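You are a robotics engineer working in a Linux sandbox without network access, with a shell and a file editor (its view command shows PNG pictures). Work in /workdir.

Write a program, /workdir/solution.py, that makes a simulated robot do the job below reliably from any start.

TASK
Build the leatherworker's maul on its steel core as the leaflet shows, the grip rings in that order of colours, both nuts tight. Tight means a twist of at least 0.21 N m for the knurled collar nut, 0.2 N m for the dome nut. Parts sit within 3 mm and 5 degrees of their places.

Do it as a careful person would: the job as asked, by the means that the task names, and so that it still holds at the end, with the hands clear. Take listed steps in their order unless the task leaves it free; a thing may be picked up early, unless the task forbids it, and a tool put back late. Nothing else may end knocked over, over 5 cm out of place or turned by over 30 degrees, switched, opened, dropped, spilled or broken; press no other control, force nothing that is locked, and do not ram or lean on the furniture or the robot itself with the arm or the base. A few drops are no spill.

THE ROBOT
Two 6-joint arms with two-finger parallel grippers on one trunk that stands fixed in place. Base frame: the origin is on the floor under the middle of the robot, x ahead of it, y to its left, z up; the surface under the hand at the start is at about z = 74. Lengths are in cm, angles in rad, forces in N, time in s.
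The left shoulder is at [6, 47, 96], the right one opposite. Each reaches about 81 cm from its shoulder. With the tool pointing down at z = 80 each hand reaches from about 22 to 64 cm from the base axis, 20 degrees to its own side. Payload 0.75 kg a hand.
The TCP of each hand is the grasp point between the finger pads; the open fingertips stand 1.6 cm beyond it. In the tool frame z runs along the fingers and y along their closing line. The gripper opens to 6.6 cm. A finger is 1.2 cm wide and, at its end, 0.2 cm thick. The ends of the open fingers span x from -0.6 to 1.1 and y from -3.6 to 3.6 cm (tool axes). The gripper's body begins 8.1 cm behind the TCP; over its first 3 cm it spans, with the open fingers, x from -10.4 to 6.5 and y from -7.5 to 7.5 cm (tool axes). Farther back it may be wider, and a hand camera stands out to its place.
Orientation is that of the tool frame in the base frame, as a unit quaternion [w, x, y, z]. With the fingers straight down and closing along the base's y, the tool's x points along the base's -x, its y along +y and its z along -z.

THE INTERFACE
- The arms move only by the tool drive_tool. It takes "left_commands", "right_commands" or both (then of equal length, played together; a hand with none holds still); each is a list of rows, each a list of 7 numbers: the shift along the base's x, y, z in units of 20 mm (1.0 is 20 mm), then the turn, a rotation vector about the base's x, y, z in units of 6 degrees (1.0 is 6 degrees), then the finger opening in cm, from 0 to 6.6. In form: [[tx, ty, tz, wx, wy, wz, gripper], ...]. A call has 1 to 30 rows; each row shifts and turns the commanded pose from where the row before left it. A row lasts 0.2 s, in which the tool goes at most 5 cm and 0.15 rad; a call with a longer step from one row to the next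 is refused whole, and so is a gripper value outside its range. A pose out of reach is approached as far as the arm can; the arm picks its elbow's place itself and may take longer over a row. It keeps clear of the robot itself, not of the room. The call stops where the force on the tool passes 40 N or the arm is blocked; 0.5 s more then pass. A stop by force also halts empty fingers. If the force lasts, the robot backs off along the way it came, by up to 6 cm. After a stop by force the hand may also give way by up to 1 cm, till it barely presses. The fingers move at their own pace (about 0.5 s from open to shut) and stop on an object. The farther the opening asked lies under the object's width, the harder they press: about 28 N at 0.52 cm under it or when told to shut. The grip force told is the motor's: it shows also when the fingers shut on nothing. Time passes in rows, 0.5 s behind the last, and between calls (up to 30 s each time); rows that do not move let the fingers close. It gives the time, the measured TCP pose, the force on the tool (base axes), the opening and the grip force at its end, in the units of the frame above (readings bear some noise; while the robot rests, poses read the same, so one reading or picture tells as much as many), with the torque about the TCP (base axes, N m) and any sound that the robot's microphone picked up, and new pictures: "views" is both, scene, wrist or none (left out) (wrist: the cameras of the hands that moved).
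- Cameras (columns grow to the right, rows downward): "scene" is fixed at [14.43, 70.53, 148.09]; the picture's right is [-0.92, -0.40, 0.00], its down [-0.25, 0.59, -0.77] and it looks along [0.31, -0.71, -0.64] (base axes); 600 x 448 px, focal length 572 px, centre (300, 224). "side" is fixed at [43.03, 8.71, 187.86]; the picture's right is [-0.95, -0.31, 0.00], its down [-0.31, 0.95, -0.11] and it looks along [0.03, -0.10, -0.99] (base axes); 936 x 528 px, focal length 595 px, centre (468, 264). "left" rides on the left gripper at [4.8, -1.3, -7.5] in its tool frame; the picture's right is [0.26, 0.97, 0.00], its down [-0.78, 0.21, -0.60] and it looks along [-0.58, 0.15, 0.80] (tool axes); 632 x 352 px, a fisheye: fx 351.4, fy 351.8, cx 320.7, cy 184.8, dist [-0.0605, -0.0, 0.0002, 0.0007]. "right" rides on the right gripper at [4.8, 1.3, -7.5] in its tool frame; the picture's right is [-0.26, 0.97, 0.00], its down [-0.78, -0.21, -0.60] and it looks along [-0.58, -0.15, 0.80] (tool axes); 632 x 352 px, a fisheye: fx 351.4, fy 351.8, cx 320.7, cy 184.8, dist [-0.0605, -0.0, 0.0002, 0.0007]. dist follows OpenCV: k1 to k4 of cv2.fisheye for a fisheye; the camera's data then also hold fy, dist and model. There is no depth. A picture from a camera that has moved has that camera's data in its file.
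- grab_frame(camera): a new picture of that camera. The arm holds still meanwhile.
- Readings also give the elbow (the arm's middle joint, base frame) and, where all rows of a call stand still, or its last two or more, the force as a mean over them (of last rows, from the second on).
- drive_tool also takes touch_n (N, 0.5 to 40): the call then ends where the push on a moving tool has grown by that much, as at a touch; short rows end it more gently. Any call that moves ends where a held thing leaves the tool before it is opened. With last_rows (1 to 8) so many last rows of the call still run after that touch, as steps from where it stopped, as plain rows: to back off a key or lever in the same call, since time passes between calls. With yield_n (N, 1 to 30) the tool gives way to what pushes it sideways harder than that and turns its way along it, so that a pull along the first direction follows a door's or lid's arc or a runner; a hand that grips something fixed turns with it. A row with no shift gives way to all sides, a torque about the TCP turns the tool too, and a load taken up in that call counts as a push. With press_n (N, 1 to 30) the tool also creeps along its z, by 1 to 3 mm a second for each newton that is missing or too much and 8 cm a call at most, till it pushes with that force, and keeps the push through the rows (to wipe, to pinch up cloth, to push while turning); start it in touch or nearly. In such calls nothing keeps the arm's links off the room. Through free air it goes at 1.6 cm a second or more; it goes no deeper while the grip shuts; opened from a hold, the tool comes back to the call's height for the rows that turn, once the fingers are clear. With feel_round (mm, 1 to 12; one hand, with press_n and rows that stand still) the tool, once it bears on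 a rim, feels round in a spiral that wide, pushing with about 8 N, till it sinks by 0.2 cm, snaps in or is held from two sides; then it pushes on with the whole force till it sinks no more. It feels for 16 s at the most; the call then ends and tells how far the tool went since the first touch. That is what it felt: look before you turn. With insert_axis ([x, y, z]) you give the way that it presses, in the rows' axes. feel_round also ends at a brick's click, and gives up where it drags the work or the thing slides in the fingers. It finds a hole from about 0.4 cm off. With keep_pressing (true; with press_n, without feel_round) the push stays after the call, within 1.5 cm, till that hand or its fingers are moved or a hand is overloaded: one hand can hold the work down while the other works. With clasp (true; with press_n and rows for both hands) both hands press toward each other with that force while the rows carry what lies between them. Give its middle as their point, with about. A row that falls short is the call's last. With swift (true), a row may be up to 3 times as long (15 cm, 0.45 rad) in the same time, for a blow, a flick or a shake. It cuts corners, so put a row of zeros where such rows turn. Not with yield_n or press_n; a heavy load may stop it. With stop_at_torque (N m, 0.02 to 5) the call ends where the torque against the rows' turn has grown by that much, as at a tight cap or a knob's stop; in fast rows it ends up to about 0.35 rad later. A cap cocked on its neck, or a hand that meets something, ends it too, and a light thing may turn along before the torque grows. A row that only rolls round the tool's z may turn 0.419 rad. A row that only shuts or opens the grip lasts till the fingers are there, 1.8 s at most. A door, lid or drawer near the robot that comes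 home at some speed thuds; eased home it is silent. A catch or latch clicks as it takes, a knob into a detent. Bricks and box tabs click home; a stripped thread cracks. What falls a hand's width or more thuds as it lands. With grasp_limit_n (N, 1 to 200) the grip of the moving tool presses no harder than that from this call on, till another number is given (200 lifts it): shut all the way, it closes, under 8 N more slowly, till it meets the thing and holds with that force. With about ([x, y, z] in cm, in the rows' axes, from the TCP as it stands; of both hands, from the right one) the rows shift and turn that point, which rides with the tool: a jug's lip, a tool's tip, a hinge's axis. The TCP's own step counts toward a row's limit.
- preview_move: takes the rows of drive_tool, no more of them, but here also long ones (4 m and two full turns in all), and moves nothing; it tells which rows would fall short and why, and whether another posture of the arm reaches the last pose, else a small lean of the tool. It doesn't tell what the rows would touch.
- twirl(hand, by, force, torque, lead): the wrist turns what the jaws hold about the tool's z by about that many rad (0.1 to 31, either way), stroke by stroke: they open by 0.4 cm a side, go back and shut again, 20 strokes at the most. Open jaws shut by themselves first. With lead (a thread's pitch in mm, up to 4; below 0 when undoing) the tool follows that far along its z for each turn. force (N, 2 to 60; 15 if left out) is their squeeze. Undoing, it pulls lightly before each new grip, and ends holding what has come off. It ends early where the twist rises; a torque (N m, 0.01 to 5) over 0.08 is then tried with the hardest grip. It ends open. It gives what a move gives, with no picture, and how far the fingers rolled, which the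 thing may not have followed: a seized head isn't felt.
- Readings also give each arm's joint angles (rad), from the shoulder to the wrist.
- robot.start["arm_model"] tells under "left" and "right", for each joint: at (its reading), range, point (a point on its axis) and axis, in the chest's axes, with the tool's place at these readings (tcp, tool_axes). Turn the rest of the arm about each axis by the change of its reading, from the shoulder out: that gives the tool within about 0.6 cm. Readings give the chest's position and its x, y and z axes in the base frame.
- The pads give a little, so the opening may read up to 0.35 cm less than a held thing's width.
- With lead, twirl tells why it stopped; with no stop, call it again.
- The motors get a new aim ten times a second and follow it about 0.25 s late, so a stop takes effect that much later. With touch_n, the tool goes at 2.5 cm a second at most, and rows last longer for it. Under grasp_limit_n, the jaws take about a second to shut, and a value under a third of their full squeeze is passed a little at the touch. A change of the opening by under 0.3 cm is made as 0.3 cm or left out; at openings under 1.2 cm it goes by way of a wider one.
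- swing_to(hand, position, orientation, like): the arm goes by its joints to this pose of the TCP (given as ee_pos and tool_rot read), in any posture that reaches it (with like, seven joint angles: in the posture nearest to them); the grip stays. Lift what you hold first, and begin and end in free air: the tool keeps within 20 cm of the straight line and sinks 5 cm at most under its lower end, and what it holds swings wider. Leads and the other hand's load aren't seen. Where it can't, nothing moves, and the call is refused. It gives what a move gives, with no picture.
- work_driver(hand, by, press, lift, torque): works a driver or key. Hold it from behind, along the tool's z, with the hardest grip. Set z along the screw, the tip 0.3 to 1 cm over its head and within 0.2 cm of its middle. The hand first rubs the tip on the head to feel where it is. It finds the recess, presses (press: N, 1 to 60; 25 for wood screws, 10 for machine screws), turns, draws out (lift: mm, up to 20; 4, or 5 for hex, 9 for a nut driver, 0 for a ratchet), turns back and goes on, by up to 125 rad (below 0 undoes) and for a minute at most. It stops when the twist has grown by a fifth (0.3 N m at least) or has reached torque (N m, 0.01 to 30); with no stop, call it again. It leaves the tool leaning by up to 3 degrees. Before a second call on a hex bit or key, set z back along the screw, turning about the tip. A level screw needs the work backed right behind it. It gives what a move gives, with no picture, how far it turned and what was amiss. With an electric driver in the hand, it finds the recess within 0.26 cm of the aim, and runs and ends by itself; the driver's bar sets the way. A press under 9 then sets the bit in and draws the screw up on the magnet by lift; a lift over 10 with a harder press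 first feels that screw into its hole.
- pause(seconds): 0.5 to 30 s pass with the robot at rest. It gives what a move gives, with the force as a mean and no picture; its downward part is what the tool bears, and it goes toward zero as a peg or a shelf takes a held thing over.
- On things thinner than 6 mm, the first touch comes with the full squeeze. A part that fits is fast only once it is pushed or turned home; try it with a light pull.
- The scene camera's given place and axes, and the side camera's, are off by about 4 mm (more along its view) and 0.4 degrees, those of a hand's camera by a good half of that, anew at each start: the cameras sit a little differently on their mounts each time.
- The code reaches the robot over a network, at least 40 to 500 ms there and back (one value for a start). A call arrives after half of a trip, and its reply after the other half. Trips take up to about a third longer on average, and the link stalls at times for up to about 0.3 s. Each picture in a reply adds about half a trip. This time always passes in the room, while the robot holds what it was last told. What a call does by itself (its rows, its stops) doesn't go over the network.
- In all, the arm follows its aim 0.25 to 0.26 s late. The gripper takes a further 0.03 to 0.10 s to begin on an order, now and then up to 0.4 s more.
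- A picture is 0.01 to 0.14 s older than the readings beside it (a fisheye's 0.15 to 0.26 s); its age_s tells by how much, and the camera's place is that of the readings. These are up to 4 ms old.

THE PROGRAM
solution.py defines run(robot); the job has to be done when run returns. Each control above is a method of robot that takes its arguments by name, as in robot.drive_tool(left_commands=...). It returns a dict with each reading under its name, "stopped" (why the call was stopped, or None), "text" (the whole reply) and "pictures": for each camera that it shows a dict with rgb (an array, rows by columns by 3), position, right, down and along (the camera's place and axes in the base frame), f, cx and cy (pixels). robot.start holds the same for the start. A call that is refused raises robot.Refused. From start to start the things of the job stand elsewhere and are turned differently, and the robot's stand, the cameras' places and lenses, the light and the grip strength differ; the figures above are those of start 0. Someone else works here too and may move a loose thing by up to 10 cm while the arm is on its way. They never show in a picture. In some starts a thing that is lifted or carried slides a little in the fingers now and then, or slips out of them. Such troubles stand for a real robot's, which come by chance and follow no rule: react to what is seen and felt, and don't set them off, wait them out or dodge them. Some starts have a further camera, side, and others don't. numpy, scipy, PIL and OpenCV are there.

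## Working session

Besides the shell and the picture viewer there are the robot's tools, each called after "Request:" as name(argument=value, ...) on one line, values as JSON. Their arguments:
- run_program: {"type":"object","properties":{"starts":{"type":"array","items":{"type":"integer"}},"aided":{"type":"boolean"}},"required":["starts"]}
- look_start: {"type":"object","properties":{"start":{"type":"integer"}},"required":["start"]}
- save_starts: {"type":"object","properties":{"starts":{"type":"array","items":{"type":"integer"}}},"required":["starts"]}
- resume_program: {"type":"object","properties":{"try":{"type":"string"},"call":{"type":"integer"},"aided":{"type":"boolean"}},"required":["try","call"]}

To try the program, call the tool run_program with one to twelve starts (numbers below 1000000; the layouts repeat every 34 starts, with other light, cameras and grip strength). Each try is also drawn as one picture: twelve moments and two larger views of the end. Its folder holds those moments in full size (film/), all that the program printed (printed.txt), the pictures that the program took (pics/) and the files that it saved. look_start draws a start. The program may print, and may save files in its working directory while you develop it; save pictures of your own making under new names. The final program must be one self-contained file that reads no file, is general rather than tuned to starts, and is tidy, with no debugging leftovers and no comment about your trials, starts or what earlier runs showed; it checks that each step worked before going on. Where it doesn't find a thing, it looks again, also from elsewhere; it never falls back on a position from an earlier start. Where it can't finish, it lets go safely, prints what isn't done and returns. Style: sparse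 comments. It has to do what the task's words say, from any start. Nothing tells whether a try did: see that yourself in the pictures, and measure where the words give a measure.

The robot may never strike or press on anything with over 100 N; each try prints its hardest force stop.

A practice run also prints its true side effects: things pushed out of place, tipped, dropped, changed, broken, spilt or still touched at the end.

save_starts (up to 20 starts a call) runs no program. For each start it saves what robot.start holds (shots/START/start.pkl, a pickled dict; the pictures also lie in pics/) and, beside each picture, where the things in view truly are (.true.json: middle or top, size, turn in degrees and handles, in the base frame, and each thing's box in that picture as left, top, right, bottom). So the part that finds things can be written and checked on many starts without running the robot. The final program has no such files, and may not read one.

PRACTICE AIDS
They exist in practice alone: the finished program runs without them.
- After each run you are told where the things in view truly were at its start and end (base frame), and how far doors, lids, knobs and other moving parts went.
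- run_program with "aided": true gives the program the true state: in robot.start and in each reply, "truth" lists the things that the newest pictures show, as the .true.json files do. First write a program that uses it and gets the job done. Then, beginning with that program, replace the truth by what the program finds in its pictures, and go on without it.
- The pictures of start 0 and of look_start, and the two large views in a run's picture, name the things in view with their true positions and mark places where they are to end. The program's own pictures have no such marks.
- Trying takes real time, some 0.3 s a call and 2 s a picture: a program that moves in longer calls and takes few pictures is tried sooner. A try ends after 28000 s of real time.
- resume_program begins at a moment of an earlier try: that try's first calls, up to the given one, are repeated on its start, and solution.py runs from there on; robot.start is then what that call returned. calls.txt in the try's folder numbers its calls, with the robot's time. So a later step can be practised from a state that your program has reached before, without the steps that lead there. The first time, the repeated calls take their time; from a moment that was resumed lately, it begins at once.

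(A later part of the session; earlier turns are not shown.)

Request:
run_program(starts=[222,223,224,229,232,234,236,237,230,213,204,227])

```text
start 222: the program ran to its end; ended at 2093 s after 1157 calls; force stops 0; side effects: none; picture: runs/034_start222/film.png
truly, at the start (base frame, cm): maul head middle [59.7, -25.5, 78.5], turned -100.0 degrees; head plate middle [38.4, -13.7, 75.4], turned -131.0 degrees; leather grip ring middle [53.8, -36.3, 75.7], turned -127.0 degrees; leather grip ring middle [46.6, 10.0, 75.7], turned -13.0 degrees; leather grip ring middle [39.9, -53.4, 75.7], turned -21.0 degrees; leather grip ring middle [44.2, -2.5, 75.7], turned 49.0 degrees; leather grip ring middle [38.4, 0.4, 75.5], turned 107.0 degrees; leather grip ring middle [50.5, -53.5, 75.7], turned -80.0 degrees; leather grip ring middle [41.1, 6.0, 75.7], turned -167.0 degrees; leather grip ring middle [40.9, -21.2, 75.7], turned -158.0 degrees; leather grip ring middle [58.3, 13.0, 75.7], turned 8.0 degrees; brass pommel middle [41.7, -35.4, 75.6], turned 104.0 degrees; knurled collar nut middle [61.3, -18.1, 75.9], turned 146.0 degrees; dome nut middle [63.6, -54.4, 76.2], turned 107.0 degrees; maul core middle [51.0, -23.5, 86.0], turned -90.0 degrees; maul board middle [53.0, -23.5, 74.9], turned -90.0 degrees
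truly, at the end (base frame, cm): maul head middle [51.0, -23.5, 79.5], turned -137.0 degrees; head plate middle [50.9, -23.5, 83.2], turned 55.0 degrees; leather grip ring middle [50.9, -23.6, 85.5], turned -126.0 degrees; leather grip ring middle [51.0, -23.5, 93.2], turned -72.0 degrees; leather grip ring middle [51.0, -23.6, 89.9], turned -88.0 degrees; leather grip ring middle [51.0, -23.6, 88.8], turned 18.0 degrees; leather grip ring middle [51.0, -23.5, 92.1], turned -62.0 degrees; leather grip ring middle [51.0, -23.5, 91.0], turned -91.0 degrees; leather grip ring middle [50.9, -23.6, 87.7], turned -177.0 degrees; leather grip ring middle [51.0, -23.5, 86.6], turned -133.0 degrees; leather grip ring middle [51.0, -23.5, 94.3], turned -16.0 degrees; brass pommel middle [50.9, -23.5, 95.3], turned 67.0 degrees; knurled collar nut middle [50.9, -23.5, 84.3], turned 42.0 degrees; dome nut middle [50.9, -23.5, 96.8], turned 97.0 degrees; brown mailer right inner wall middle [42.7, 54.2, 74.1], turned to 0.0 degrees (shut 90.0, open 0.0); balm tin middle [42.5, 44.6, 74.8], turned -85.0 degrees
truly, parts that move: brown mailer right front ear turns from 90 (shut) to 0 (open) degrees: -0 at the start, -0 to -0 on the way, -0 at the end; brown mailer right inner wall turns from 90 (shut) to 0 (open) degrees: 0 at the start, 0 to 0 on the way, 0 at the end
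The maul is built; both nuts are on their seats and reckoned tight from the torque felt.

start 223: the program ran to its end; ended at 2214 s after 1227 calls; force stops 0; side effects: none; picture: runs/034_start223/film.png
truly, at the start (base frame, cm): maul head middle [49.5, 10.6, 78.5], turned -102.0 degrees; head plate middle [43.4, 1.7, 75.6], turned 38.0 degrees; leather grip ring middle [42.2, -15.2, 75.7], turned 158.0 degrees; leather grip ring middle [47.0, 33.7, 75.7], turned 109.0 degrees; leather grip ring middle [55.0, -22.5, 75.7], turned -8.0 degrees; leather grip ring middle [39.8, 27.3, 75.7], turned 24.0 degrees; leather grip ring middle [49.4, 19.9, 75.7], turned 125.0 degrees; leather grip ring middle [67.5, -31.9, 75.5], turned 112.0 degrees; leather grip ring middle [55.8, 25.9, 75.7], turned -171.0 degrees; leather grip ring middle [42.1, -20.6, 75.7], turned -72.0 degrees; leather grip ring middle [41.5, 18.1, 75.7], turned 77.0 degrees; brass pommel middle [59.6, 1.9, 75.6], turned -96.0 degrees; knurled collar nut middle [37.4, -28.1, 75.3], turned 112.0 degrees; dome nut middle [60.8, -7.9, 76.2], turned 139.0 degrees; maul core middle [51.0, -3.5, 86.0], turned -90.0 degrees; maul board middle [53.0, -3.5, 74.9], turned -90.0 degrees
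truly, at the end (base frame, cm): maul head middle [50.8, -3.6, 79.5], turned -63.0 degrees; head plate middle [50.8, -3.5, 83.2], turned 95.0 degrees; leather grip ring middle [50.9, -3.6, 85.5], turned 101.0 degrees; leather grip ring middle [50.9, -3.6, 93.2], turned 19.0 degrees; leather grip ring middle [50.9, -3.6, 87.7], turned -18.0 degrees; leather grip ring middle [50.9, -3.5, 91.0], turned -19.0 degrees; leather grip ring middle [50.9, -3.6, 92.1], turned 59.0 degrees; leather grip ring middle [50.9, -3.5, 88.8], turned 96.0 degrees; leather grip ring middle [50.9, -3.6, 89.9], turned 111.0 degrees; leather grip ring middle [50.8, -3.6, 86.6], turned -59.0 degrees; leather grip ring middle [50.9, -3.5, 94.3], turned -8.0 degrees; brass pommel middle [50.9, -3.5, 95.3], turned -142.0 degrees; knurled collar nut middle [50.9, -3.6, 84.3], turned -41.0 degrees; dome nut middle [50.9, -3.6, 96.8], turned 76.0 degrees; balm tin middle [42.5, 64.6, 74.8], turned -85.0 degrees; brown mailer right inner wall middle [42.7, 74.2, 74.1], turned to 0.0 degrees (shut 90.0, open 0.0)
truly, parts that move: brown mailer right inner wall turns from 90 (shut) to 0 (open) degrees: 0 at the start, 0 to 0 on the way, 0 at the end
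The maul is built; both nuts are on their seats and reckoned tight from the torque felt.

start 224: the program ran to its end; ended at 2101 s after 1269 calls; force stops 0; side effects: none; picture: runs/034_start224/film.png
truly, at the start (base frame, cm): maul head middle [54.5, -4.1, 78.5], turned -68.0 degrees; head plate middle [40.5, 0.3, 75.6], turned 140.0 degrees; leather grip ring middle [59.4, -16.9, 75.7], turned 136.0 degrees; leather grip ring middle [40.7, 7.5, 75.7], turned -32.0 degrees; leather grip ring middle [52.2, -36.6, 75.7], turned -115.0 degrees; leather grip ring middle [57.8, 12.0, 75.7], turned -54.0 degrees; leather grip ring middle [50.9, 16.3, 75.7], turned 92.0 degrees; leather grip ring middle [55.4, -42.9, 75.7], turned 93.0 degrees; leather grip ring middle [44.0, 21.3, 75.7], turned 74.0 degrees; leather grip ring middle [38.3, -27.7, 75.3], turned 159.0 degrees; leather grip ring middle [40.2, 15.5, 75.7], turned -137.0 degrees; brass pommel middle [41.2, -13.9, 75.6], turned -28.0 degrees; knurled collar nut middle [52.4, 2.6, 75.9], turned -175.0 degrees; dome nut middle [45.6, -20.1, 76.2], turned -42.0 degrees; maul core middle [51.0, -13.5, 86.0], turned -90.0 degrees; duster middle [54.5, 38.6, 75.9], its own corners [[48.0, 31.8, 74.2], [44.4, 40.1, 75.1], [61.9, 38.8, 74.1], [58.1, 30.1, 74.1]], 24% lying open
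truly, at the end (base frame, cm): maul head middle [50.9, -13.5, 79.5], turned -94.0 degrees; head plate middle [50.9, -13.5, 83.2], turned 88.0 degrees; leather grip ring middle [50.9, -13.5, 85.5], turned 107.0 degrees; leather grip ring middle [50.9, -13.5, 86.6], turned -24.0 degrees; leather grip ring middle [50.9, -13.5, 87.7], turned -81.0 degrees; leather grip ring middle [50.9, -13.5, 91.0], turned -107.0 degrees; leather grip ring middle [50.9, -13.5, 89.9], turned 19.0 degrees; leather grip ring middle [50.9, -13.5, 88.8], turned 133.0 degrees; leather grip ring middle [50.9, -13.5, 92.1], turned 16.0 degrees; leather grip ring middle [50.9, -13.5, 93.2], turned -8.0 degrees; leather grip ring middle [50.9, -13.5, 94.3], turned 163.0 degrees; brass pommel middle [50.9, -13.5, 95.3], turned -31.0 degrees; knurled collar nut middle [50.9, -13.5, 84.3], turned 136.0 degrees; dome nut middle [50.9, -13.5, 96.8], turned -50.0 degrees; balm tin middle [42.5, 54.6, 74.8], turned -85.0 degrees; brown mailer right inner wall middle [42.7, 64.2, 74.1], turned to 0.0 degrees (shut 90.0, open 0.0)
truly, parts that move: brown mailer right inner wall turns from 90 (shut) to 0 (open) degrees: 0 at the start, 0 to 0 on the way, 0 at the end
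The maul is built; both nuts are on their seats and reckoned tight from the torque felt.

start 229: the program ran to its end; ended at 2164 s after 1266 calls; force stops 0; side effects: none; picture: runs/034_start229/film.png
truly, at the start (base frame, cm): maul head middle [60.4, -6.4, 78.5], turned 174.0 degrees; head plate middle [40.1, -2.3, 75.6], turned 2.0 degrees; leather grip ring middle [35.6, -33.1, 74.5], turned 168.0 degrees; leather grip ring middle [39.4, 20.0, 75.7], turned 57.0 degrees; leather grip ring middle [63.3, -33.3, 75.7], turned 51.0 degrees; leather grip ring middle [52.0, 18.7, 75.7], turned 175.0 degrees; leather grip ring middle [59.9, 21.2, 75.7], turned 28.0 degrees; leather grip ring middle [67.5, -27.6, 75.5], turned -83.0 degrees; leather grip ring middle [53.3, 31.2, 75.7], turned -137.0 degrees; leather grip ring middle [53.5, -25.5, 75.7], turned -138.0 degrees; leather grip ring middle [41.6, 26.1, 75.7], turned 53.0 degrees; brass pommel middle [50.7, 12.2, 75.6], turned 36.0 degrees; knurled collar nut middle [43.5, 10.7, 75.9], turned -78.0 degrees; dome nut middle [56.9, -30.8, 76.2], turned -166.0 degrees; maul core middle [51.0, -3.5, 86.0], turned -90.0 degrees; maul board middle [53.0, -3.5, 74.9], turned -90.0 degrees
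truly, at the end (base frame, cm): maul head middle [51.0, -3.5, 79.5], turned -156.0 degrees; head plate middle [50.9, -3.5, 83.2], turned -55.0 degrees; leather grip ring middle [50.9, -3.5, 85.5], turned 175.0 degrees; leather grip ring middle [51.0, -3.5, 93.2], turned 8.0 degrees; leather grip ring middle [51.0, -3.5, 87.7], turned 69.0 degrees; leather grip ring middle [51.0, -3.5, 88.8], turned 111.0 degrees; leather grip ring middle [51.0, -3.5, 89.9], turned -31.0 degrees; leather grip ring middle [51.0, -3.5, 91.0], turned -123.0 degrees; leather grip ring middle [51.0, -3.5, 92.1], turned 149.0 degrees; leather grip ring middle [51.0, -3.5, 86.6], turned -145.0 degrees; leather grip ring middle [50.9, -3.5, 94.3], turned -41.0 degrees; brass pommel middle [51.0, -3.5, 95.3], turned -43.0 degrees; knurled collar nut middle [50.9, -3.5, 84.3], turned -112.0 degrees; dome nut middle [50.9, -3.5, 96.8], turned 164.0 degrees; balm tin middle [42.5, 64.6, 74.8], turned -85.0 degrees; brown mailer right inner wall middle [42.7, 74.2, 74.1], turned to 0.0 degrees (shut 90.0, open 0.0)
truly, parts that move: brown mailer right inner wall turns from 90 (shut) to 0 (open) degrees: 0 at the start, 0 to 0 on the way, 0 at the end
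The maul is built; both nuts are on their seats and reckoned tight from the torque felt.

start 232: the program ran to its end; ended at 2148 s after 1219 calls; force stops 0; side effects: none; picture: runs/034_start232/film.png
truly, at the start (base frame, cm): maul head middle [60.6, -11.0, 78.5], turned 59.0 degrees; head plate middle [38.6, 0.3, 75.4], turned 108.0 degrees; leather grip ring middle [38.4, -9.3, 75.4], turned -55.0 degrees; leather grip ring middle [49.1, 18.9, 75.7], turned 168.0 degrees; leather grip ring middle [61.2, -41.9, 75.7], turned -116.0 degrees; leather grip ring middle [59.3, 9.9, 75.7], turned -73.0 degrees; leather grip ring middle [37.3, 7.2, 75.1], turned -170.0 degrees; leather grip ring middle [55.7, -36.1, 75.7], turned 92.0 degrees; leather grip ring middle [45.5, 6.8, 75.7], turned 140.0 degrees; leather grip ring middle [44.4, -43.2, 75.7], turned 83.0 degrees; leather grip ring middle [53.5, 24.1, 75.7], turned 31.0 degrees; brass pommel middle [52.7, -25.8, 75.6], turned -107.0 degrees; knurled collar nut middle [58.7, 2.7, 75.9], turned -138.0 degrees; dome nut middle [49.5, -19.7, 76.2], turned 84.0 degrees; maul core middle [51.0, -13.5, 86.0], turned -90.0 degrees; maul board middle [53.0, -13.5, 74.9], turned -90.0 degrees
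truly, at the end (base frame, cm): maul head middle [51.0, -13.5, 79.5], turned 61.0 degrees; head plate middle [50.9, -13.5, 83.2], turned 25.0 degrees; leather grip ring middle [51.0, -13.4, 85.5], turned -156.0 degrees; leather grip ring middle [50.9, -13.5, 93.2], turned 94.0 degrees; leather grip ring middle [50.9, -13.5, 89.9], turned -118.0 degrees; leather grip ring middle [50.9, -13.5, 91.0], turned -119.0 degrees; leather grip ring middle [50.9, -13.5, 92.1], turned -161.0 degrees; leather grip ring middle [51.0, -13.5, 88.8], turned 120.0 degrees; leather grip ring middle [51.0, -13.4, 87.7], turned 111.0 degrees; leather grip ring middle [51.0, -13.4, 86.6], turned 88.0 degrees; leather grip ring middle [50.9, -13.4, 94.3], turned -56.0 degrees; brass pommel middle [50.9, -13.4, 95.3], turned -154.0 degrees; knurled collar nut middle [51.0, -13.5, 84.3], turned -137.0 degrees; dome nut middle [51.0, -13.5, 96.8], turned -12.0 degrees; balm tin middle [42.5, 54.6, 74.8], turned -85.0 degrees; brown mailer right inner wall middle [42.7, 64.2, 74.1], turned to 0.0 degrees (shut 90.0, open 0.0)
truly, parts that move: brown mailer right inner wall turns from 90 (shut) to 0 (open) degrees: 0 at the start, 0 to 0 on the way, 0 at the end
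The maul is built; both nuts are on their seats and reckoned tight from the torque felt.

start 234: the program ran to its end; ended at 1745 s after 1114 calls; force stops 0; side effects: none; picture: runs/034_start234/film.png
truly, at the start (base frame, cm): maul head middle [53.9, -3.0, 78.5], turned 28.0 degrees; head plate middle [39.8, -9.0, 75.6], turned 21.0 degrees; leather grip ring middle [65.8, -37.7, 75.7], turned 19.0 degrees; leather grip ring middle [50.6, 12.3, 75.7], turned 10.0 degrees; leather grip ring middle [59.3, -42.9, 75.7], turned -91.0 degrees; leather grip ring middle [41.4, 18.7, 75.7], turned -104.0 degrees; leather grip ring middle [44.4, 25.0, 75.5], turned 75.0 degrees; leather grip ring middle [40.1, -36.4, 75.7], turned 4.0 degrees; leather grip ring middle [53.5, 20.3, 75.7], turned 139.0 degrees; leather grip ring middle [46.4, -0.9, 75.7], turned -157.0 degrees; leather grip ring middle [39.1, 12.9, 75.7], turned -27.0 degrees; brass pommel middle [52.0, -45.1, 75.6], turned -103.0 degrees; knurled collar nut middle [61.2, -23.1, 75.9], turned 68.0 degrees; dome nut middle [43.0, -43.1, 76.2], turned 64.0 degrees; maul core middle [51.0, -13.5, 86.0], turned -90.0 degrees; maul board middle [53.0, -13.5, 74.9], turned -90.0 degrees
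truly, at the end (base frame, cm): maul head middle [50.9, -13.5, 79.5], turned 2.0 degrees; head plate middle [50.9, -13.5, 83.2], turned 20.0 degrees; leather grip ring middle [50.9, -13.5, 94.3], turned 27.0 degrees; leather grip ring middle [50.9, -13.5, 93.2], turned -39.0 degrees; leather grip ring middle [50.9, -13.5, 87.7], turned -56.0 degrees; leather grip ring middle [50.9, -13.5, 91.0], turned 176.0 degrees; leather grip ring middle [50.9, -13.5, 92.1], turned -99.0 degrees; leather grip ring middle [50.9, -13.5, 88.8], turned 28.0 degrees; leather grip ring middle [50.9, -13.5, 89.9], turned 78.0 degrees; leather grip ring middle [50.9, -13.5, 86.6], turned -179.0 degrees; leather grip ring middle [50.9, -13.6, 85.5], turned -36.0 degrees; brass pommel middle [50.9, -13.5, 95.3], turned -78.0 degrees; knurled collar nut middle [50.9, -13.5, 84.3], turned 39.0 degrees; dome nut middle [50.9, -13.5, 96.8], turned 58.0 degrees; balm tin middle [42.5, 54.6, 74.8], turned -85.0 degrees; brown mailer right inner wall middle [42.7, 64.2, 74.1], turned to 0.0 degrees (shut 90.0, open 0.0)
truly, parts that move: brown mailer right inner wall turns from 90 (shut) to 0 (open) degrees: 0 at the start, 0 to 0 on the way, 0 at the end
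The maul is built; both nuts are on their seats and reckoned tight from the torque felt.

start 236: the program ran to its end; ended at 2254 s after 1257 calls; force stops 0; side effects: none; picture: runs/034_start236/film.png
truly, at the start (base frame, cm): maul head middle [40.7, -13.6, 78.5], turned -63.0 degrees; head plate middle [43.2, 11.4, 75.6], turned 149.0 degrees; leather grip ring middle [52.6, 2.6, 75.7], turned -134.0 degrees; leather grip ring middle [42.0, 32.9, 75.7], turned 80.0 degrees; leather grip ring middle [39.5, -23.3, 75.7], turned 174.0 degrees; leather grip ring middle [48.8, 35.0, 75.5], turned -110.0 degrees; leather grip ring middle [39.2, 27.4, 75.7], turned 86.0 degrees; leather grip ring middle [59.8, -15.0, 75.7], turned -81.0 degrees; leather grip ring middle [58.9, 33.3, 75.7], turned -17.0 degrees; leather grip ring middle [40.3, -3.8, 75.7], turned -179.0 degrees; leather grip ring middle [40.9, 20.8, 75.7], turned -13.0 degrees; brass pommel middle [54.9, 14.4, 75.6], turned 58.0 degrees; knurled collar nut middle [42.2, 4.6, 75.9], turned 70.0 degrees; dome nut middle [59.1, -26.0, 76.2], turned 80.0 degrees; maul core middle [51.0, -3.5, 86.0], turned -90.0 degrees; maul board middle [53.0, -3.5, 74.9], turned -90.0 degrees
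truly, at the end (base frame, cm): maul head middle [51.0, -3.6, 79.5], turned -22.0 degrees; head plate middle [51.0, -3.5, 83.2], turned 147.0 degrees; leather grip ring middle [51.0, -3.5, 94.3], turned -99.0 degrees; leather grip ring middle [51.0, -3.5, 93.2], turned -160.0 degrees; leather grip ring middle [51.0, -3.5, 87.7], turned 151.0 degrees; leather grip ring middle [51.0, -3.5, 91.0], turned 79.0 degrees; leather grip ring middle [51.0, -3.5, 92.1], turned -75.0 degrees; leather grip ring middle [51.0, -3.5, 88.8], turned -98.0 degrees; leather grip ring middle [51.0, -3.5, 89.9], turned -128.0 degrees; leather grip ring middle [51.0, -3.5, 86.6], turned -147.0 degrees; leather grip ring middle [51.0, -3.5, 85.5], turned -96.0 degrees; brass pommel middle [51.0, -3.5, 95.3], turned -43.0 degrees; knurled collar nut middle [51.0, -3.5, 84.3], turned 53.0 degrees; dome nut middle [51.0, -3.5, 96.8], turned 55.0 degrees; balm tin middle [42.5, 64.6, 74.8], turned -85.0 degrees; brown mailer right inner wall middle [42.7, 74.2, 74.1], turned to 0.0 degrees (shut 90.0, open 0.0)
truly, parts that move: brown mailer right inner wall turns from 90 (shut) to 0 (open) degrees: 0 at the start, 0 to 0 on the way, 0 at the end
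The maul is built; both nuts are on their seats and reckoned tight from the torque felt.

start 237: the program ran to its end; ended at 2121 s after 1193 calls; force stops 0; side effects: none; picture: runs/034_start237/film.png
truly, at the start (base frame, cm): maul head middle [58.9, -23.9, 78.5], turned 106.0 degrees; head plate middle [45.2, 0.0, 75.6], turned -144.0 degrees; leather grip ring middle [49.8, -22.4, 75.7], turned -79.0 degrees; leather grip ring middle [38.5, 22.7, 75.5], turned -70.0 degrees; leather grip ring middle [42.6, -38.5, 75.7], turned 20.0 degrees; leather grip ring middle [46.7, 28.1, 75.7], turned -81.0 degrees; leather grip ring middle [45.8, 21.1, 75.7], turned -123.0 degrees; leather grip ring middle [40.5, -30.7, 75.7], turned 144.0 degrees; leather grip ring middle [53.4, 15.1, 75.7], turned -67.0 degrees; leather grip ring middle [56.1, -36.1, 75.7], turned -57.0 degrees; leather grip ring middle [57.1, 25.5, 75.7], turned 156.0 degrees; brass pommel middle [43.7, -13.6, 75.6], turned 47.0 degrees; knurled collar nut middle [66.1, -35.4, 75.9], turned -146.0 degrees; dome nut middle [44.3, -24.3, 76.2], turned -7.0 degrees; maul core middle [51.0, -8.5, 86.0], turned -90.0 degrees; maul board middle [53.0, -8.5, 74.9], turned -90.0 degrees
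truly, at the end (base frame, cm): maul head middle [51.1, -8.4, 79.5], turned 71.0 degrees; head plate middle [51.1, -8.4, 83.2], turned -135.0 degrees; leather grip ring middle [51.1, -8.4, 85.5], turned -35.0 degrees; leather grip ring middle [51.1, -8.4, 93.2], turned -168.0 degrees; leather grip ring middle [51.1, -8.4, 87.7], turned 38.0 degrees; leather grip ring middle [51.1, -8.4, 91.0], turned 168.0 degrees; leather grip ring middle [51.1, -8.4, 92.1], turned 154.0 degrees; leather grip ring middle [51.1, -8.4, 88.8], turned 159.0 degrees; leather grip ring middle [51.1, -8.4, 89.9], turned -134.0 degrees; leather grip ring middle [51.1, -8.4, 86.6], turned -25.0 degrees; leather grip ring middle [51.1, -8.4, 94.3], turned 69.0 degrees; brass pommel middle [51.1, -8.4, 95.3], turned 34.0 degrees; knurled collar nut middle [51.1, -8.5, 84.3], turned 176.0 degrees; dome nut middle [51.1, -8.5, 96.8], turned -45.0 degrees; balm tin middle [42.5, 59.6, 74.8], turned -85.0 degrees; brown mailer right inner wall middle [42.7, 69.2, 74.1], turned to 0.0 degrees (shut 90.0, open 0.0)
truly, parts that move: brown mailer right inner wall turns from 90 (shut) to 0 (open) degrees: 0 at the start, 0 to 0 on the way, 0 at the end
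The maul is built; both nuts are on their seats and reckoned tight from the torque felt.

start 230: the program ran to its end; ended at 2076 s after 1182 calls; force stops 0; side effects: none; picture: runs/034_start230/film.png
truly, at the start (base frame, cm): maul head middle [38.0, 4.6, 76.8], turned -88.0 degrees; head plate middle [47.4, -10.7, 75.6], turned -139.0 degrees; leather grip ring middle [52.0, -35.8, 75.7], turned -166.0 degrees; leather grip ring middle [53.3, 29.1, 75.7], turned -75.0 degrees; leather grip ring middle [60.1, -37.9, 75.7], turned 84.0 degrees; leather grip ring middle [56.8, 22.4, 75.7], turned 30.0 degrees; leather grip ring middle [43.4, 20.0, 75.4], turned -68.0 degrees; leather grip ring middle [71.6, -39.7, 75.7], turned -50.0 degrees; leather grip ring middle [62.7, 27.3, 75.7], turned -4.0 degrees; leather grip ring middle [63.7, -13.9, 75.7], turned -59.0 degrees; leather grip ring middle [58.0, 11.7, 75.7], turned 22.0 degrees; brass pommel middle [57.7, -24.5, 75.6], turned -67.0 degrees; knurled collar nut middle [54.5, -17.1, 75.9], turned -17.0 degrees; dome nut middle [64.5, -3.6, 76.2], turned 97.0 degrees; maul core middle [56.0, -8.5, 86.0], turned -90.0 degrees; maul board middle [58.0, -8.5, 74.9], turned -90.0 degrees
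truly, at the end (base frame, cm): maul head middle [55.8, -8.5, 79.5], turned -51.0 degrees; head plate middle [55.9, -8.5, 83.2], turned -69.0 degrees; leather grip ring middle [55.9, -8.5, 85.5], turned 179.0 degrees; leather grip ring middle [55.9, -8.5, 93.2], turned -170.0 degrees; leather grip ring middle [55.9, -8.6, 87.7], turned 97.0 degrees; leather grip ring middle [55.9, -8.5, 91.0], turned -48.0 degrees; leather grip ring middle [55.9, -8.5, 92.1], turned -160.0 degrees; leather grip ring middle [55.9, -8.5, 88.8], turned -60.0 degrees; leather grip ring middle [55.9, -8.5, 89.9], turned -39.0 degrees; leather grip ring middle [55.9, -8.6, 86.6], turned -83.0 degrees; leather grip ring middle [55.9, -8.5, 94.3], turned -48.0 degrees; brass pommel middle [55.9, -8.5, 95.3], turned -95.0 degrees; knurled collar nut middle [55.9, -8.5, 84.3], turned -46.0 degrees; dome nut middle [55.9, -8.5, 96.8], turned 23.0 degrees; balm tin middle [47.5, 59.6, 74.8], turned -85.0 degrees; brown mailer right inner wall middle [47.7, 69.2, 74.1], turned to 0.0 degrees (shut 90.0, open 0.0)
truly, parts that move: brown mailer right inner wall turns from 90 (shut) to 0 (open) degrees: 0 at the start, 0 to 0 on the way, 0 at the end
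The maul is built; both nuts are on their seats and reckoned tight from the torque felt.

start 213: the program ran to its end; ended at 2287 s after 1231 calls; force stops 0; side effects: none; picture: runs/034_start213/film.png
truly, at the start (base frame, cm): maul head middle [60.4, -23.5, 78.5], turned 166.0 degrees; head plate middle [54.3, 4.4, 75.6], turned -73.0 degrees; leather grip ring middle [43.4, -25.4, 75.4], turned 87.0 degrees; leather grip ring middle [46.7, 22.2, 75.7], turned 163.0 degrees; leather grip ring middle [64.7, -41.2, 75.7], turned 120.0 degrees; leather grip ring middle [61.7, 25.0, 75.5], turned 20.0 degrees; leather grip ring middle [53.7, 19.4, 75.7], turned -93.0 degrees; leather grip ring middle [62.4, -9.6, 75.7], turned -170.0 degrees; leather grip ring middle [46.6, 16.5, 75.7], turned 163.0 degrees; leather grip ring middle [43.4, -17.9, 75.4], turned -178.0 degrees; leather grip ring middle [60.5, 7.0, 75.7], turned 94.0 degrees; brass pommel middle [71.1, -44.4, 75.6], turned -87.0 degrees; knurled collar nut middle [48.2, -22.1, 75.9], turned 2.0 degrees; dome nut middle [51.6, -31.3, 76.2], turned -146.0 degrees; maul core middle [56.0, -13.5, 86.0], turned -90.0 degrees; maul board middle [58.0, -13.5, 74.9], turned -90.0 degrees
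truly, at the end (base frame, cm): maul head middle [55.9, -13.6, 79.5], turned 135.0 degrees; head plate middle [55.9, -13.6, 83.2], turned -68.0 degrees; leather grip ring middle [55.9, -13.6, 85.5], turned -68.0 degrees; leather grip ring middle [56.0, -13.6, 93.2], turned 110.0 degrees; leather grip ring middle [56.0, -13.5, 87.7], turned 126.0 degrees; leather grip ring middle [56.0, -13.5, 91.0], turned -128.0 degrees; leather grip ring middle [56.0, -13.5, 89.9], turned -154.0 degrees; leather grip ring middle [56.0, -13.5, 88.8], turned 137.0 degrees; leather grip ring middle [56.0, -13.6, 92.1], turned 85.0 degrees; leather grip ring middle [56.0, -13.5, 86.6], turned 153.0 degrees; leather grip ring middle [56.0, -13.6, 94.3], turned 86.0 degrees; brass pommel middle [56.0, -13.6, 95.3], turned -99.0 degrees; knurled collar nut middle [55.9, -13.6, 84.3], turned -46.0 degrees; dome nut middle [55.9, -13.5, 96.8], turned 176.0 degrees; balm tin middle [47.5, 54.6, 74.8], turned -85.0 degrees; brown mailer right front ear middle [38.5, 73.6, 74.1], turned to -0.0 degrees (shut 90.0, open 0.0)
truly, parts that move: brown mailer right front ear turns from 90 (shut) to 0 (open) degrees: -0 at the start, -0 to -0 on the way, -0 at the end; brown mailer right inner wall turns from 90 (shut) to 0 (open) degrees: 0 at the start, 0 to 0 on the way, 0 at the end
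The maul is built; both nuts are on their seats and reckoned tight from the torque felt.

start 204: the program ran to its end; ended at 2428 s after 1354 calls; force stops 0; side effects: none; picture: runs/034_start204/film.png
truly, at the start (base frame, cm): maul head middle [61.4, 9.3, 78.5], turned -111.0 degrees; head plate middle [52.8, 9.4, 75.6], turned 115.0 degrees; leather grip ring middle [43.4, 0.8, 75.7], turned 146.0 degrees; leather grip ring middle [39.4, 27.6, 75.7], turned -46.0 degrees; leather grip ring middle [42.4, -5.4, 75.7], turned -6.0 degrees; leather grip ring middle [56.9, 31.8, 75.7], turned 120.0 degrees; leather grip ring middle [42.9, 16.1, 75.7], turned -43.0 degrees; leather grip ring middle [50.7, -18.2, 75.7], turned 13.0 degrees; leather grip ring middle [32.3, 13.4, 74.5], turned 107.0 degrees; leather grip ring middle [57.8, -1.4, 75.7], turned 136.0 degrees; leather grip ring middle [46.7, 29.4, 75.7], turned -125.0 degrees; brass pommel middle [38.5, -17.1, 75.3], turned -30.0 degrees; knurled collar nut middle [47.1, -26.5, 75.9], turned 38.0 degrees; dome nut middle [71.2, -34.2, 75.0], turned -18.0 degrees; maul core middle [51.0, -3.5, 86.0], turned -90.0 degrees; maul board middle [53.0, -3.5, 74.9], turned -90.0 degrees
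truly, at the end (base frame, cm): maul head middle [51.0, -3.5, 79.5], turned 159.0 degrees; head plate middle [51.0, -3.5, 83.2], turned 91.0 degrees; leather grip ring middle [51.0, -3.5, 85.5], turned 125.0 degrees; leather grip ring middle [51.0, -3.5, 86.6], turned -101.0 degrees; leather grip ring middle [51.0, -3.5, 89.9], turned -30.0 degrees; leather grip ring middle [51.0, -3.5, 91.0], turned 77.0 degrees; leather grip ring middle [51.0, -3.5, 92.1], turned -83.0 degrees; leather grip ring middle [51.0, -3.5, 88.8], turned -17.0 degrees; leather grip ring middle [51.0, -3.5, 87.7], turned 78.0 degrees; leather grip ring middle [51.0, -3.5, 93.2], turned 103.0 degrees; leather grip ring middle [51.0, -3.5, 94.3], turned 140.0 degrees; brass pommel middle [51.0, -3.5, 95.3], turned 171.0 degrees; knurled collar nut middle [51.0, -3.5, 84.3], turned 13.0 degrees; dome nut middle [51.0, -3.5, 96.8], turned -19.0 degrees; balm tin middle [42.5, 64.6, 74.8], turned -85.0 degrees; brown mailer right inner wall middle [42.7, 74.2, 74.1], turned to 0.0 degrees (shut 90.0, open 0.0)
truly, parts that move: brown mailer right inner wall turns from 90 (shut) to 0 (open) degrees: 0 at the start, 0 to 0 on the way, 0 at the end
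The maul is built; both nuts are on their seats and reckoned tight from the torque felt.

start 227: the program ran to its end; ended at 2578 s after 1454 calls; force stops 0; side effects: none; picture: runs/034_start227/film.png
truly, at the start (base frame, cm): maul head middle [59.3, 1.1, 78.5], turned 66.0 degrees; head plate middle [38.2, -12.7, 75.3], turned 149.0 degrees; leather grip ring middle [53.8, -9.6, 75.7], turned -42.0 degrees; leather grip ring middle [46.0, 28.9, 75.7], turned 6.0 degrees; leather grip ring middle [68.6, -26.9, 75.1], turned -100.0 degrees; leather grip ring middle [57.5, 31.8, 75.7], turned 118.0 degrees; leather grip ring middle [50.0, 35.1, 75.4], turned -172.0 degrees; leather grip ring middle [54.6, -33.6, 75.7], turned -122.0 degrees; leather grip ring middle [57.5, 24.3, 75.7], turned -123.0 degrees; leather grip ring middle [52.7, -20.7, 75.7], turned -55.0 degrees; leather grip ring middle [45.9, 18.6, 75.7], turned 25.0 degrees; brass pommel middle [58.3, 10.3, 75.6], turned 28.0 degrees; knurled collar nut middle [37.4, 1.7, 75.6], turned -87.0 degrees; dome nut middle [63.1, -29.5, 76.2], turned -32.0 degrees; maul core middle [51.0, -3.5, 86.0], turned -90.0 degrees; maul board middle [53.0, -3.5, 74.9], turned -90.0 degrees
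truly, at the end (base frame, cm): maul head middle [50.9, -3.6, 79.5], turned -75.0 degrees; head plate middle [50.9, -3.5, 83.2], turned 43.0 degrees; leather grip ring middle [51.0, -3.6, 85.5], turned -115.0 degrees; leather grip ring middle [50.9, -3.5, 93.2], turned -107.0 degrees; leather grip ring middle [51.0, -3.6, 87.7], turned -81.0 degrees; leather grip ring middle [50.9, -3.5, 91.0], turned 53.0 degrees; leather grip ring middle [50.9, -3.6, 92.1], turned -40.0 degrees; leather grip ring middle [50.9, -3.5, 88.8], turned -99.0 degrees; leather grip ring middle [50.9, -3.5, 89.9], turned 166.0 degrees; leather grip ring middle [50.9, -3.6, 86.6], turned -32.0 degrees; leather grip ring middle [50.9, -3.5, 94.3], turned -64.0 degrees; brass pommel middle [51.0, -3.5, 95.3], turned -20.0 degrees; knurled collar nut middle [50.9, -3.6, 84.3], turned 69.0 degrees; dome nut middle [50.9, -3.6, 96.8], turned -52.0 degrees; balm tin middle [42.5, 64.6, 74.8], turned -85.0 degrees; brown mailer right inner wall middle [42.7, 74.2, 74.1], turned to 0.0 degrees (shut 90.0, open 0.0)
truly, parts that move: brown mailer right inner wall turns from 90 (shut) to 0 (open) degrees: 0 at the start, 0 to 0 on the way, 0 at the end
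The maul is built; both nuts are on their seats and reckoned tight from the torque felt.
```

```bash
cd /workdir; cmp solution.py tmp/final_v1.py && echo same; ls -d runs/034_*; grep -c -i "left the tool\|thud\|crack" runs/034_*/calls.txt runs/034_*/printed.txt; for d in runs/034_*; do echo "== $d"; cat $d/printed.txt | head -10; done
```

```text
same
runs/034_start204
runs/034_start213
runs/034_start222
runs/034_start223
runs/034_start224
runs/034_start227
runs/034_start229
runs/034_start230
runs/034_start232
runs/034_start234
runs/034_start236
runs/034_start237
runs/034_start204/calls.txt:0
runs/034_start213/calls.txt:0
runs/034_start222/calls.txt:0
runs/034_start223/calls.txt:0
runs/034_start224/calls.txt:0
runs/034_start227/calls.txt:0
runs/034_start229/calls.txt:0
runs/034_start230/calls.txt:0
runs/034_start232/calls.txt:0
runs/034_start234/calls.txt:0
runs/034_start236/calls.txt:0
runs/034_start237/calls.txt:0
runs/034_start204/printed.txt:0
runs/034_start213/printed.txt:0
runs/034_start222/printed.txt:0
runs/034_start223/printed.txt:0
runs/034_start224/printed.txt:0
runs/034_start227/printed.txt:0
runs/034_start229/printed.txt:0
runs/034_start230/printed.txt:0
runs/034_start232/printed.txt:0
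runs/034_start234/printed.txt:0
runs/034_start236/printed.txt:0
runs/034_start237/printed.txt:0
== runs/034_start204
The maul is built; both nuts are on their seats and reckoned tight from the torque felt.
== runs/034_start213
The maul is built; both nuts are on their seats and reckoned tight from the torque felt.
== runs/034_start222
The maul is built; both nuts are on their seats and reckoned tight from the torque felt.
== runs/034_start223
The maul is built; both nuts are on their seats and reckoned tight from the torque felt.
== runs/034_start224
The maul is built; both nuts are on their seats and reckoned tight from the torque felt.
== runs/034_start227
The maul is built; both nuts are on their seats and reckoned tight from the torque felt.
== runs/034_start229
The maul is built; both nuts are on their seats and reckoned tight from the torque felt.
== runs/034_start230
The maul is built; both nuts are on their seats and reckoned tight from the torque felt.
== runs/034_start232
The maul is built; both nuts are on their seats and reckoned tight from the torque felt.
== runs/034_start234
The maul is built; both nuts are on their seats and reckoned tight from the torque felt.
== runs/034_start236
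The maul is built; both nuts are on their seats and reckoned tight from the torque felt.
== runs/034_start237
The maul is built; both nuts are on their seats and reckoned tight from the torque felt.
```

```bash
cd /workdir; ls runs/034_start222; head -30 runs/034_start222/calls.txt | cut -c1-250; wc -l runs/034_*/calls.txt
```

```text
calls.txt
film
film.png
pics
printed.txt
solution.py
1 1.3 s drive_tool
2 5.9 s drive_tool
3 7.1 s drive_tool
4 9.4 s drive_tool
5 9.7 s grab_frame
6 10.2 s grab_frame
7 13.1 s drive_tool
8 13.3 s grab_frame
9 16.1 s drive_tool
10 16.3 s grab_frame
11 19.2 s drive_tool
12 19.5 s grab_frame
13 24.0 s drive_tool
14 24.3 s grab_frame
15 26.7 s drive_tool
16 26.9 s grab_frame
17 29.8 s drive_tool
18 30.1 s grab_frame
19 33.8 s drive_tool
20 34.0 s grab_frame
21 38.5 s drive_tool
22 38.8 s grab_frame
23 41.8 s drive_tool
24 43.9 s drive_tool
25 44.2 s grab_frame
26 47.0 s drive_tool
27 47.2 s grab_frame
28 50.1 s drive_tool
29 50.4 s grab_frame
30 54.9 s drive_tool
  1354 runs/034_start204/calls.txt
  1231 runs/034_start213/calls.txt
  1157 runs/034_start222/calls.txt
  1226 runs/034_start223/calls.txt
  1269 runs/034_start224/calls.txt
  1454 runs/034_start227/calls.txt
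  1265 runs/034_start229/calls.txt
  1182 runs/034_start230/calls.txt
  1219 runs/034_start232/calls.txt
  1114 runs/034_start234/calls.txt
  1257 runs/034_start236/calls.txt
  1193 runs/034_start237/calls.txt
 14921 total
```

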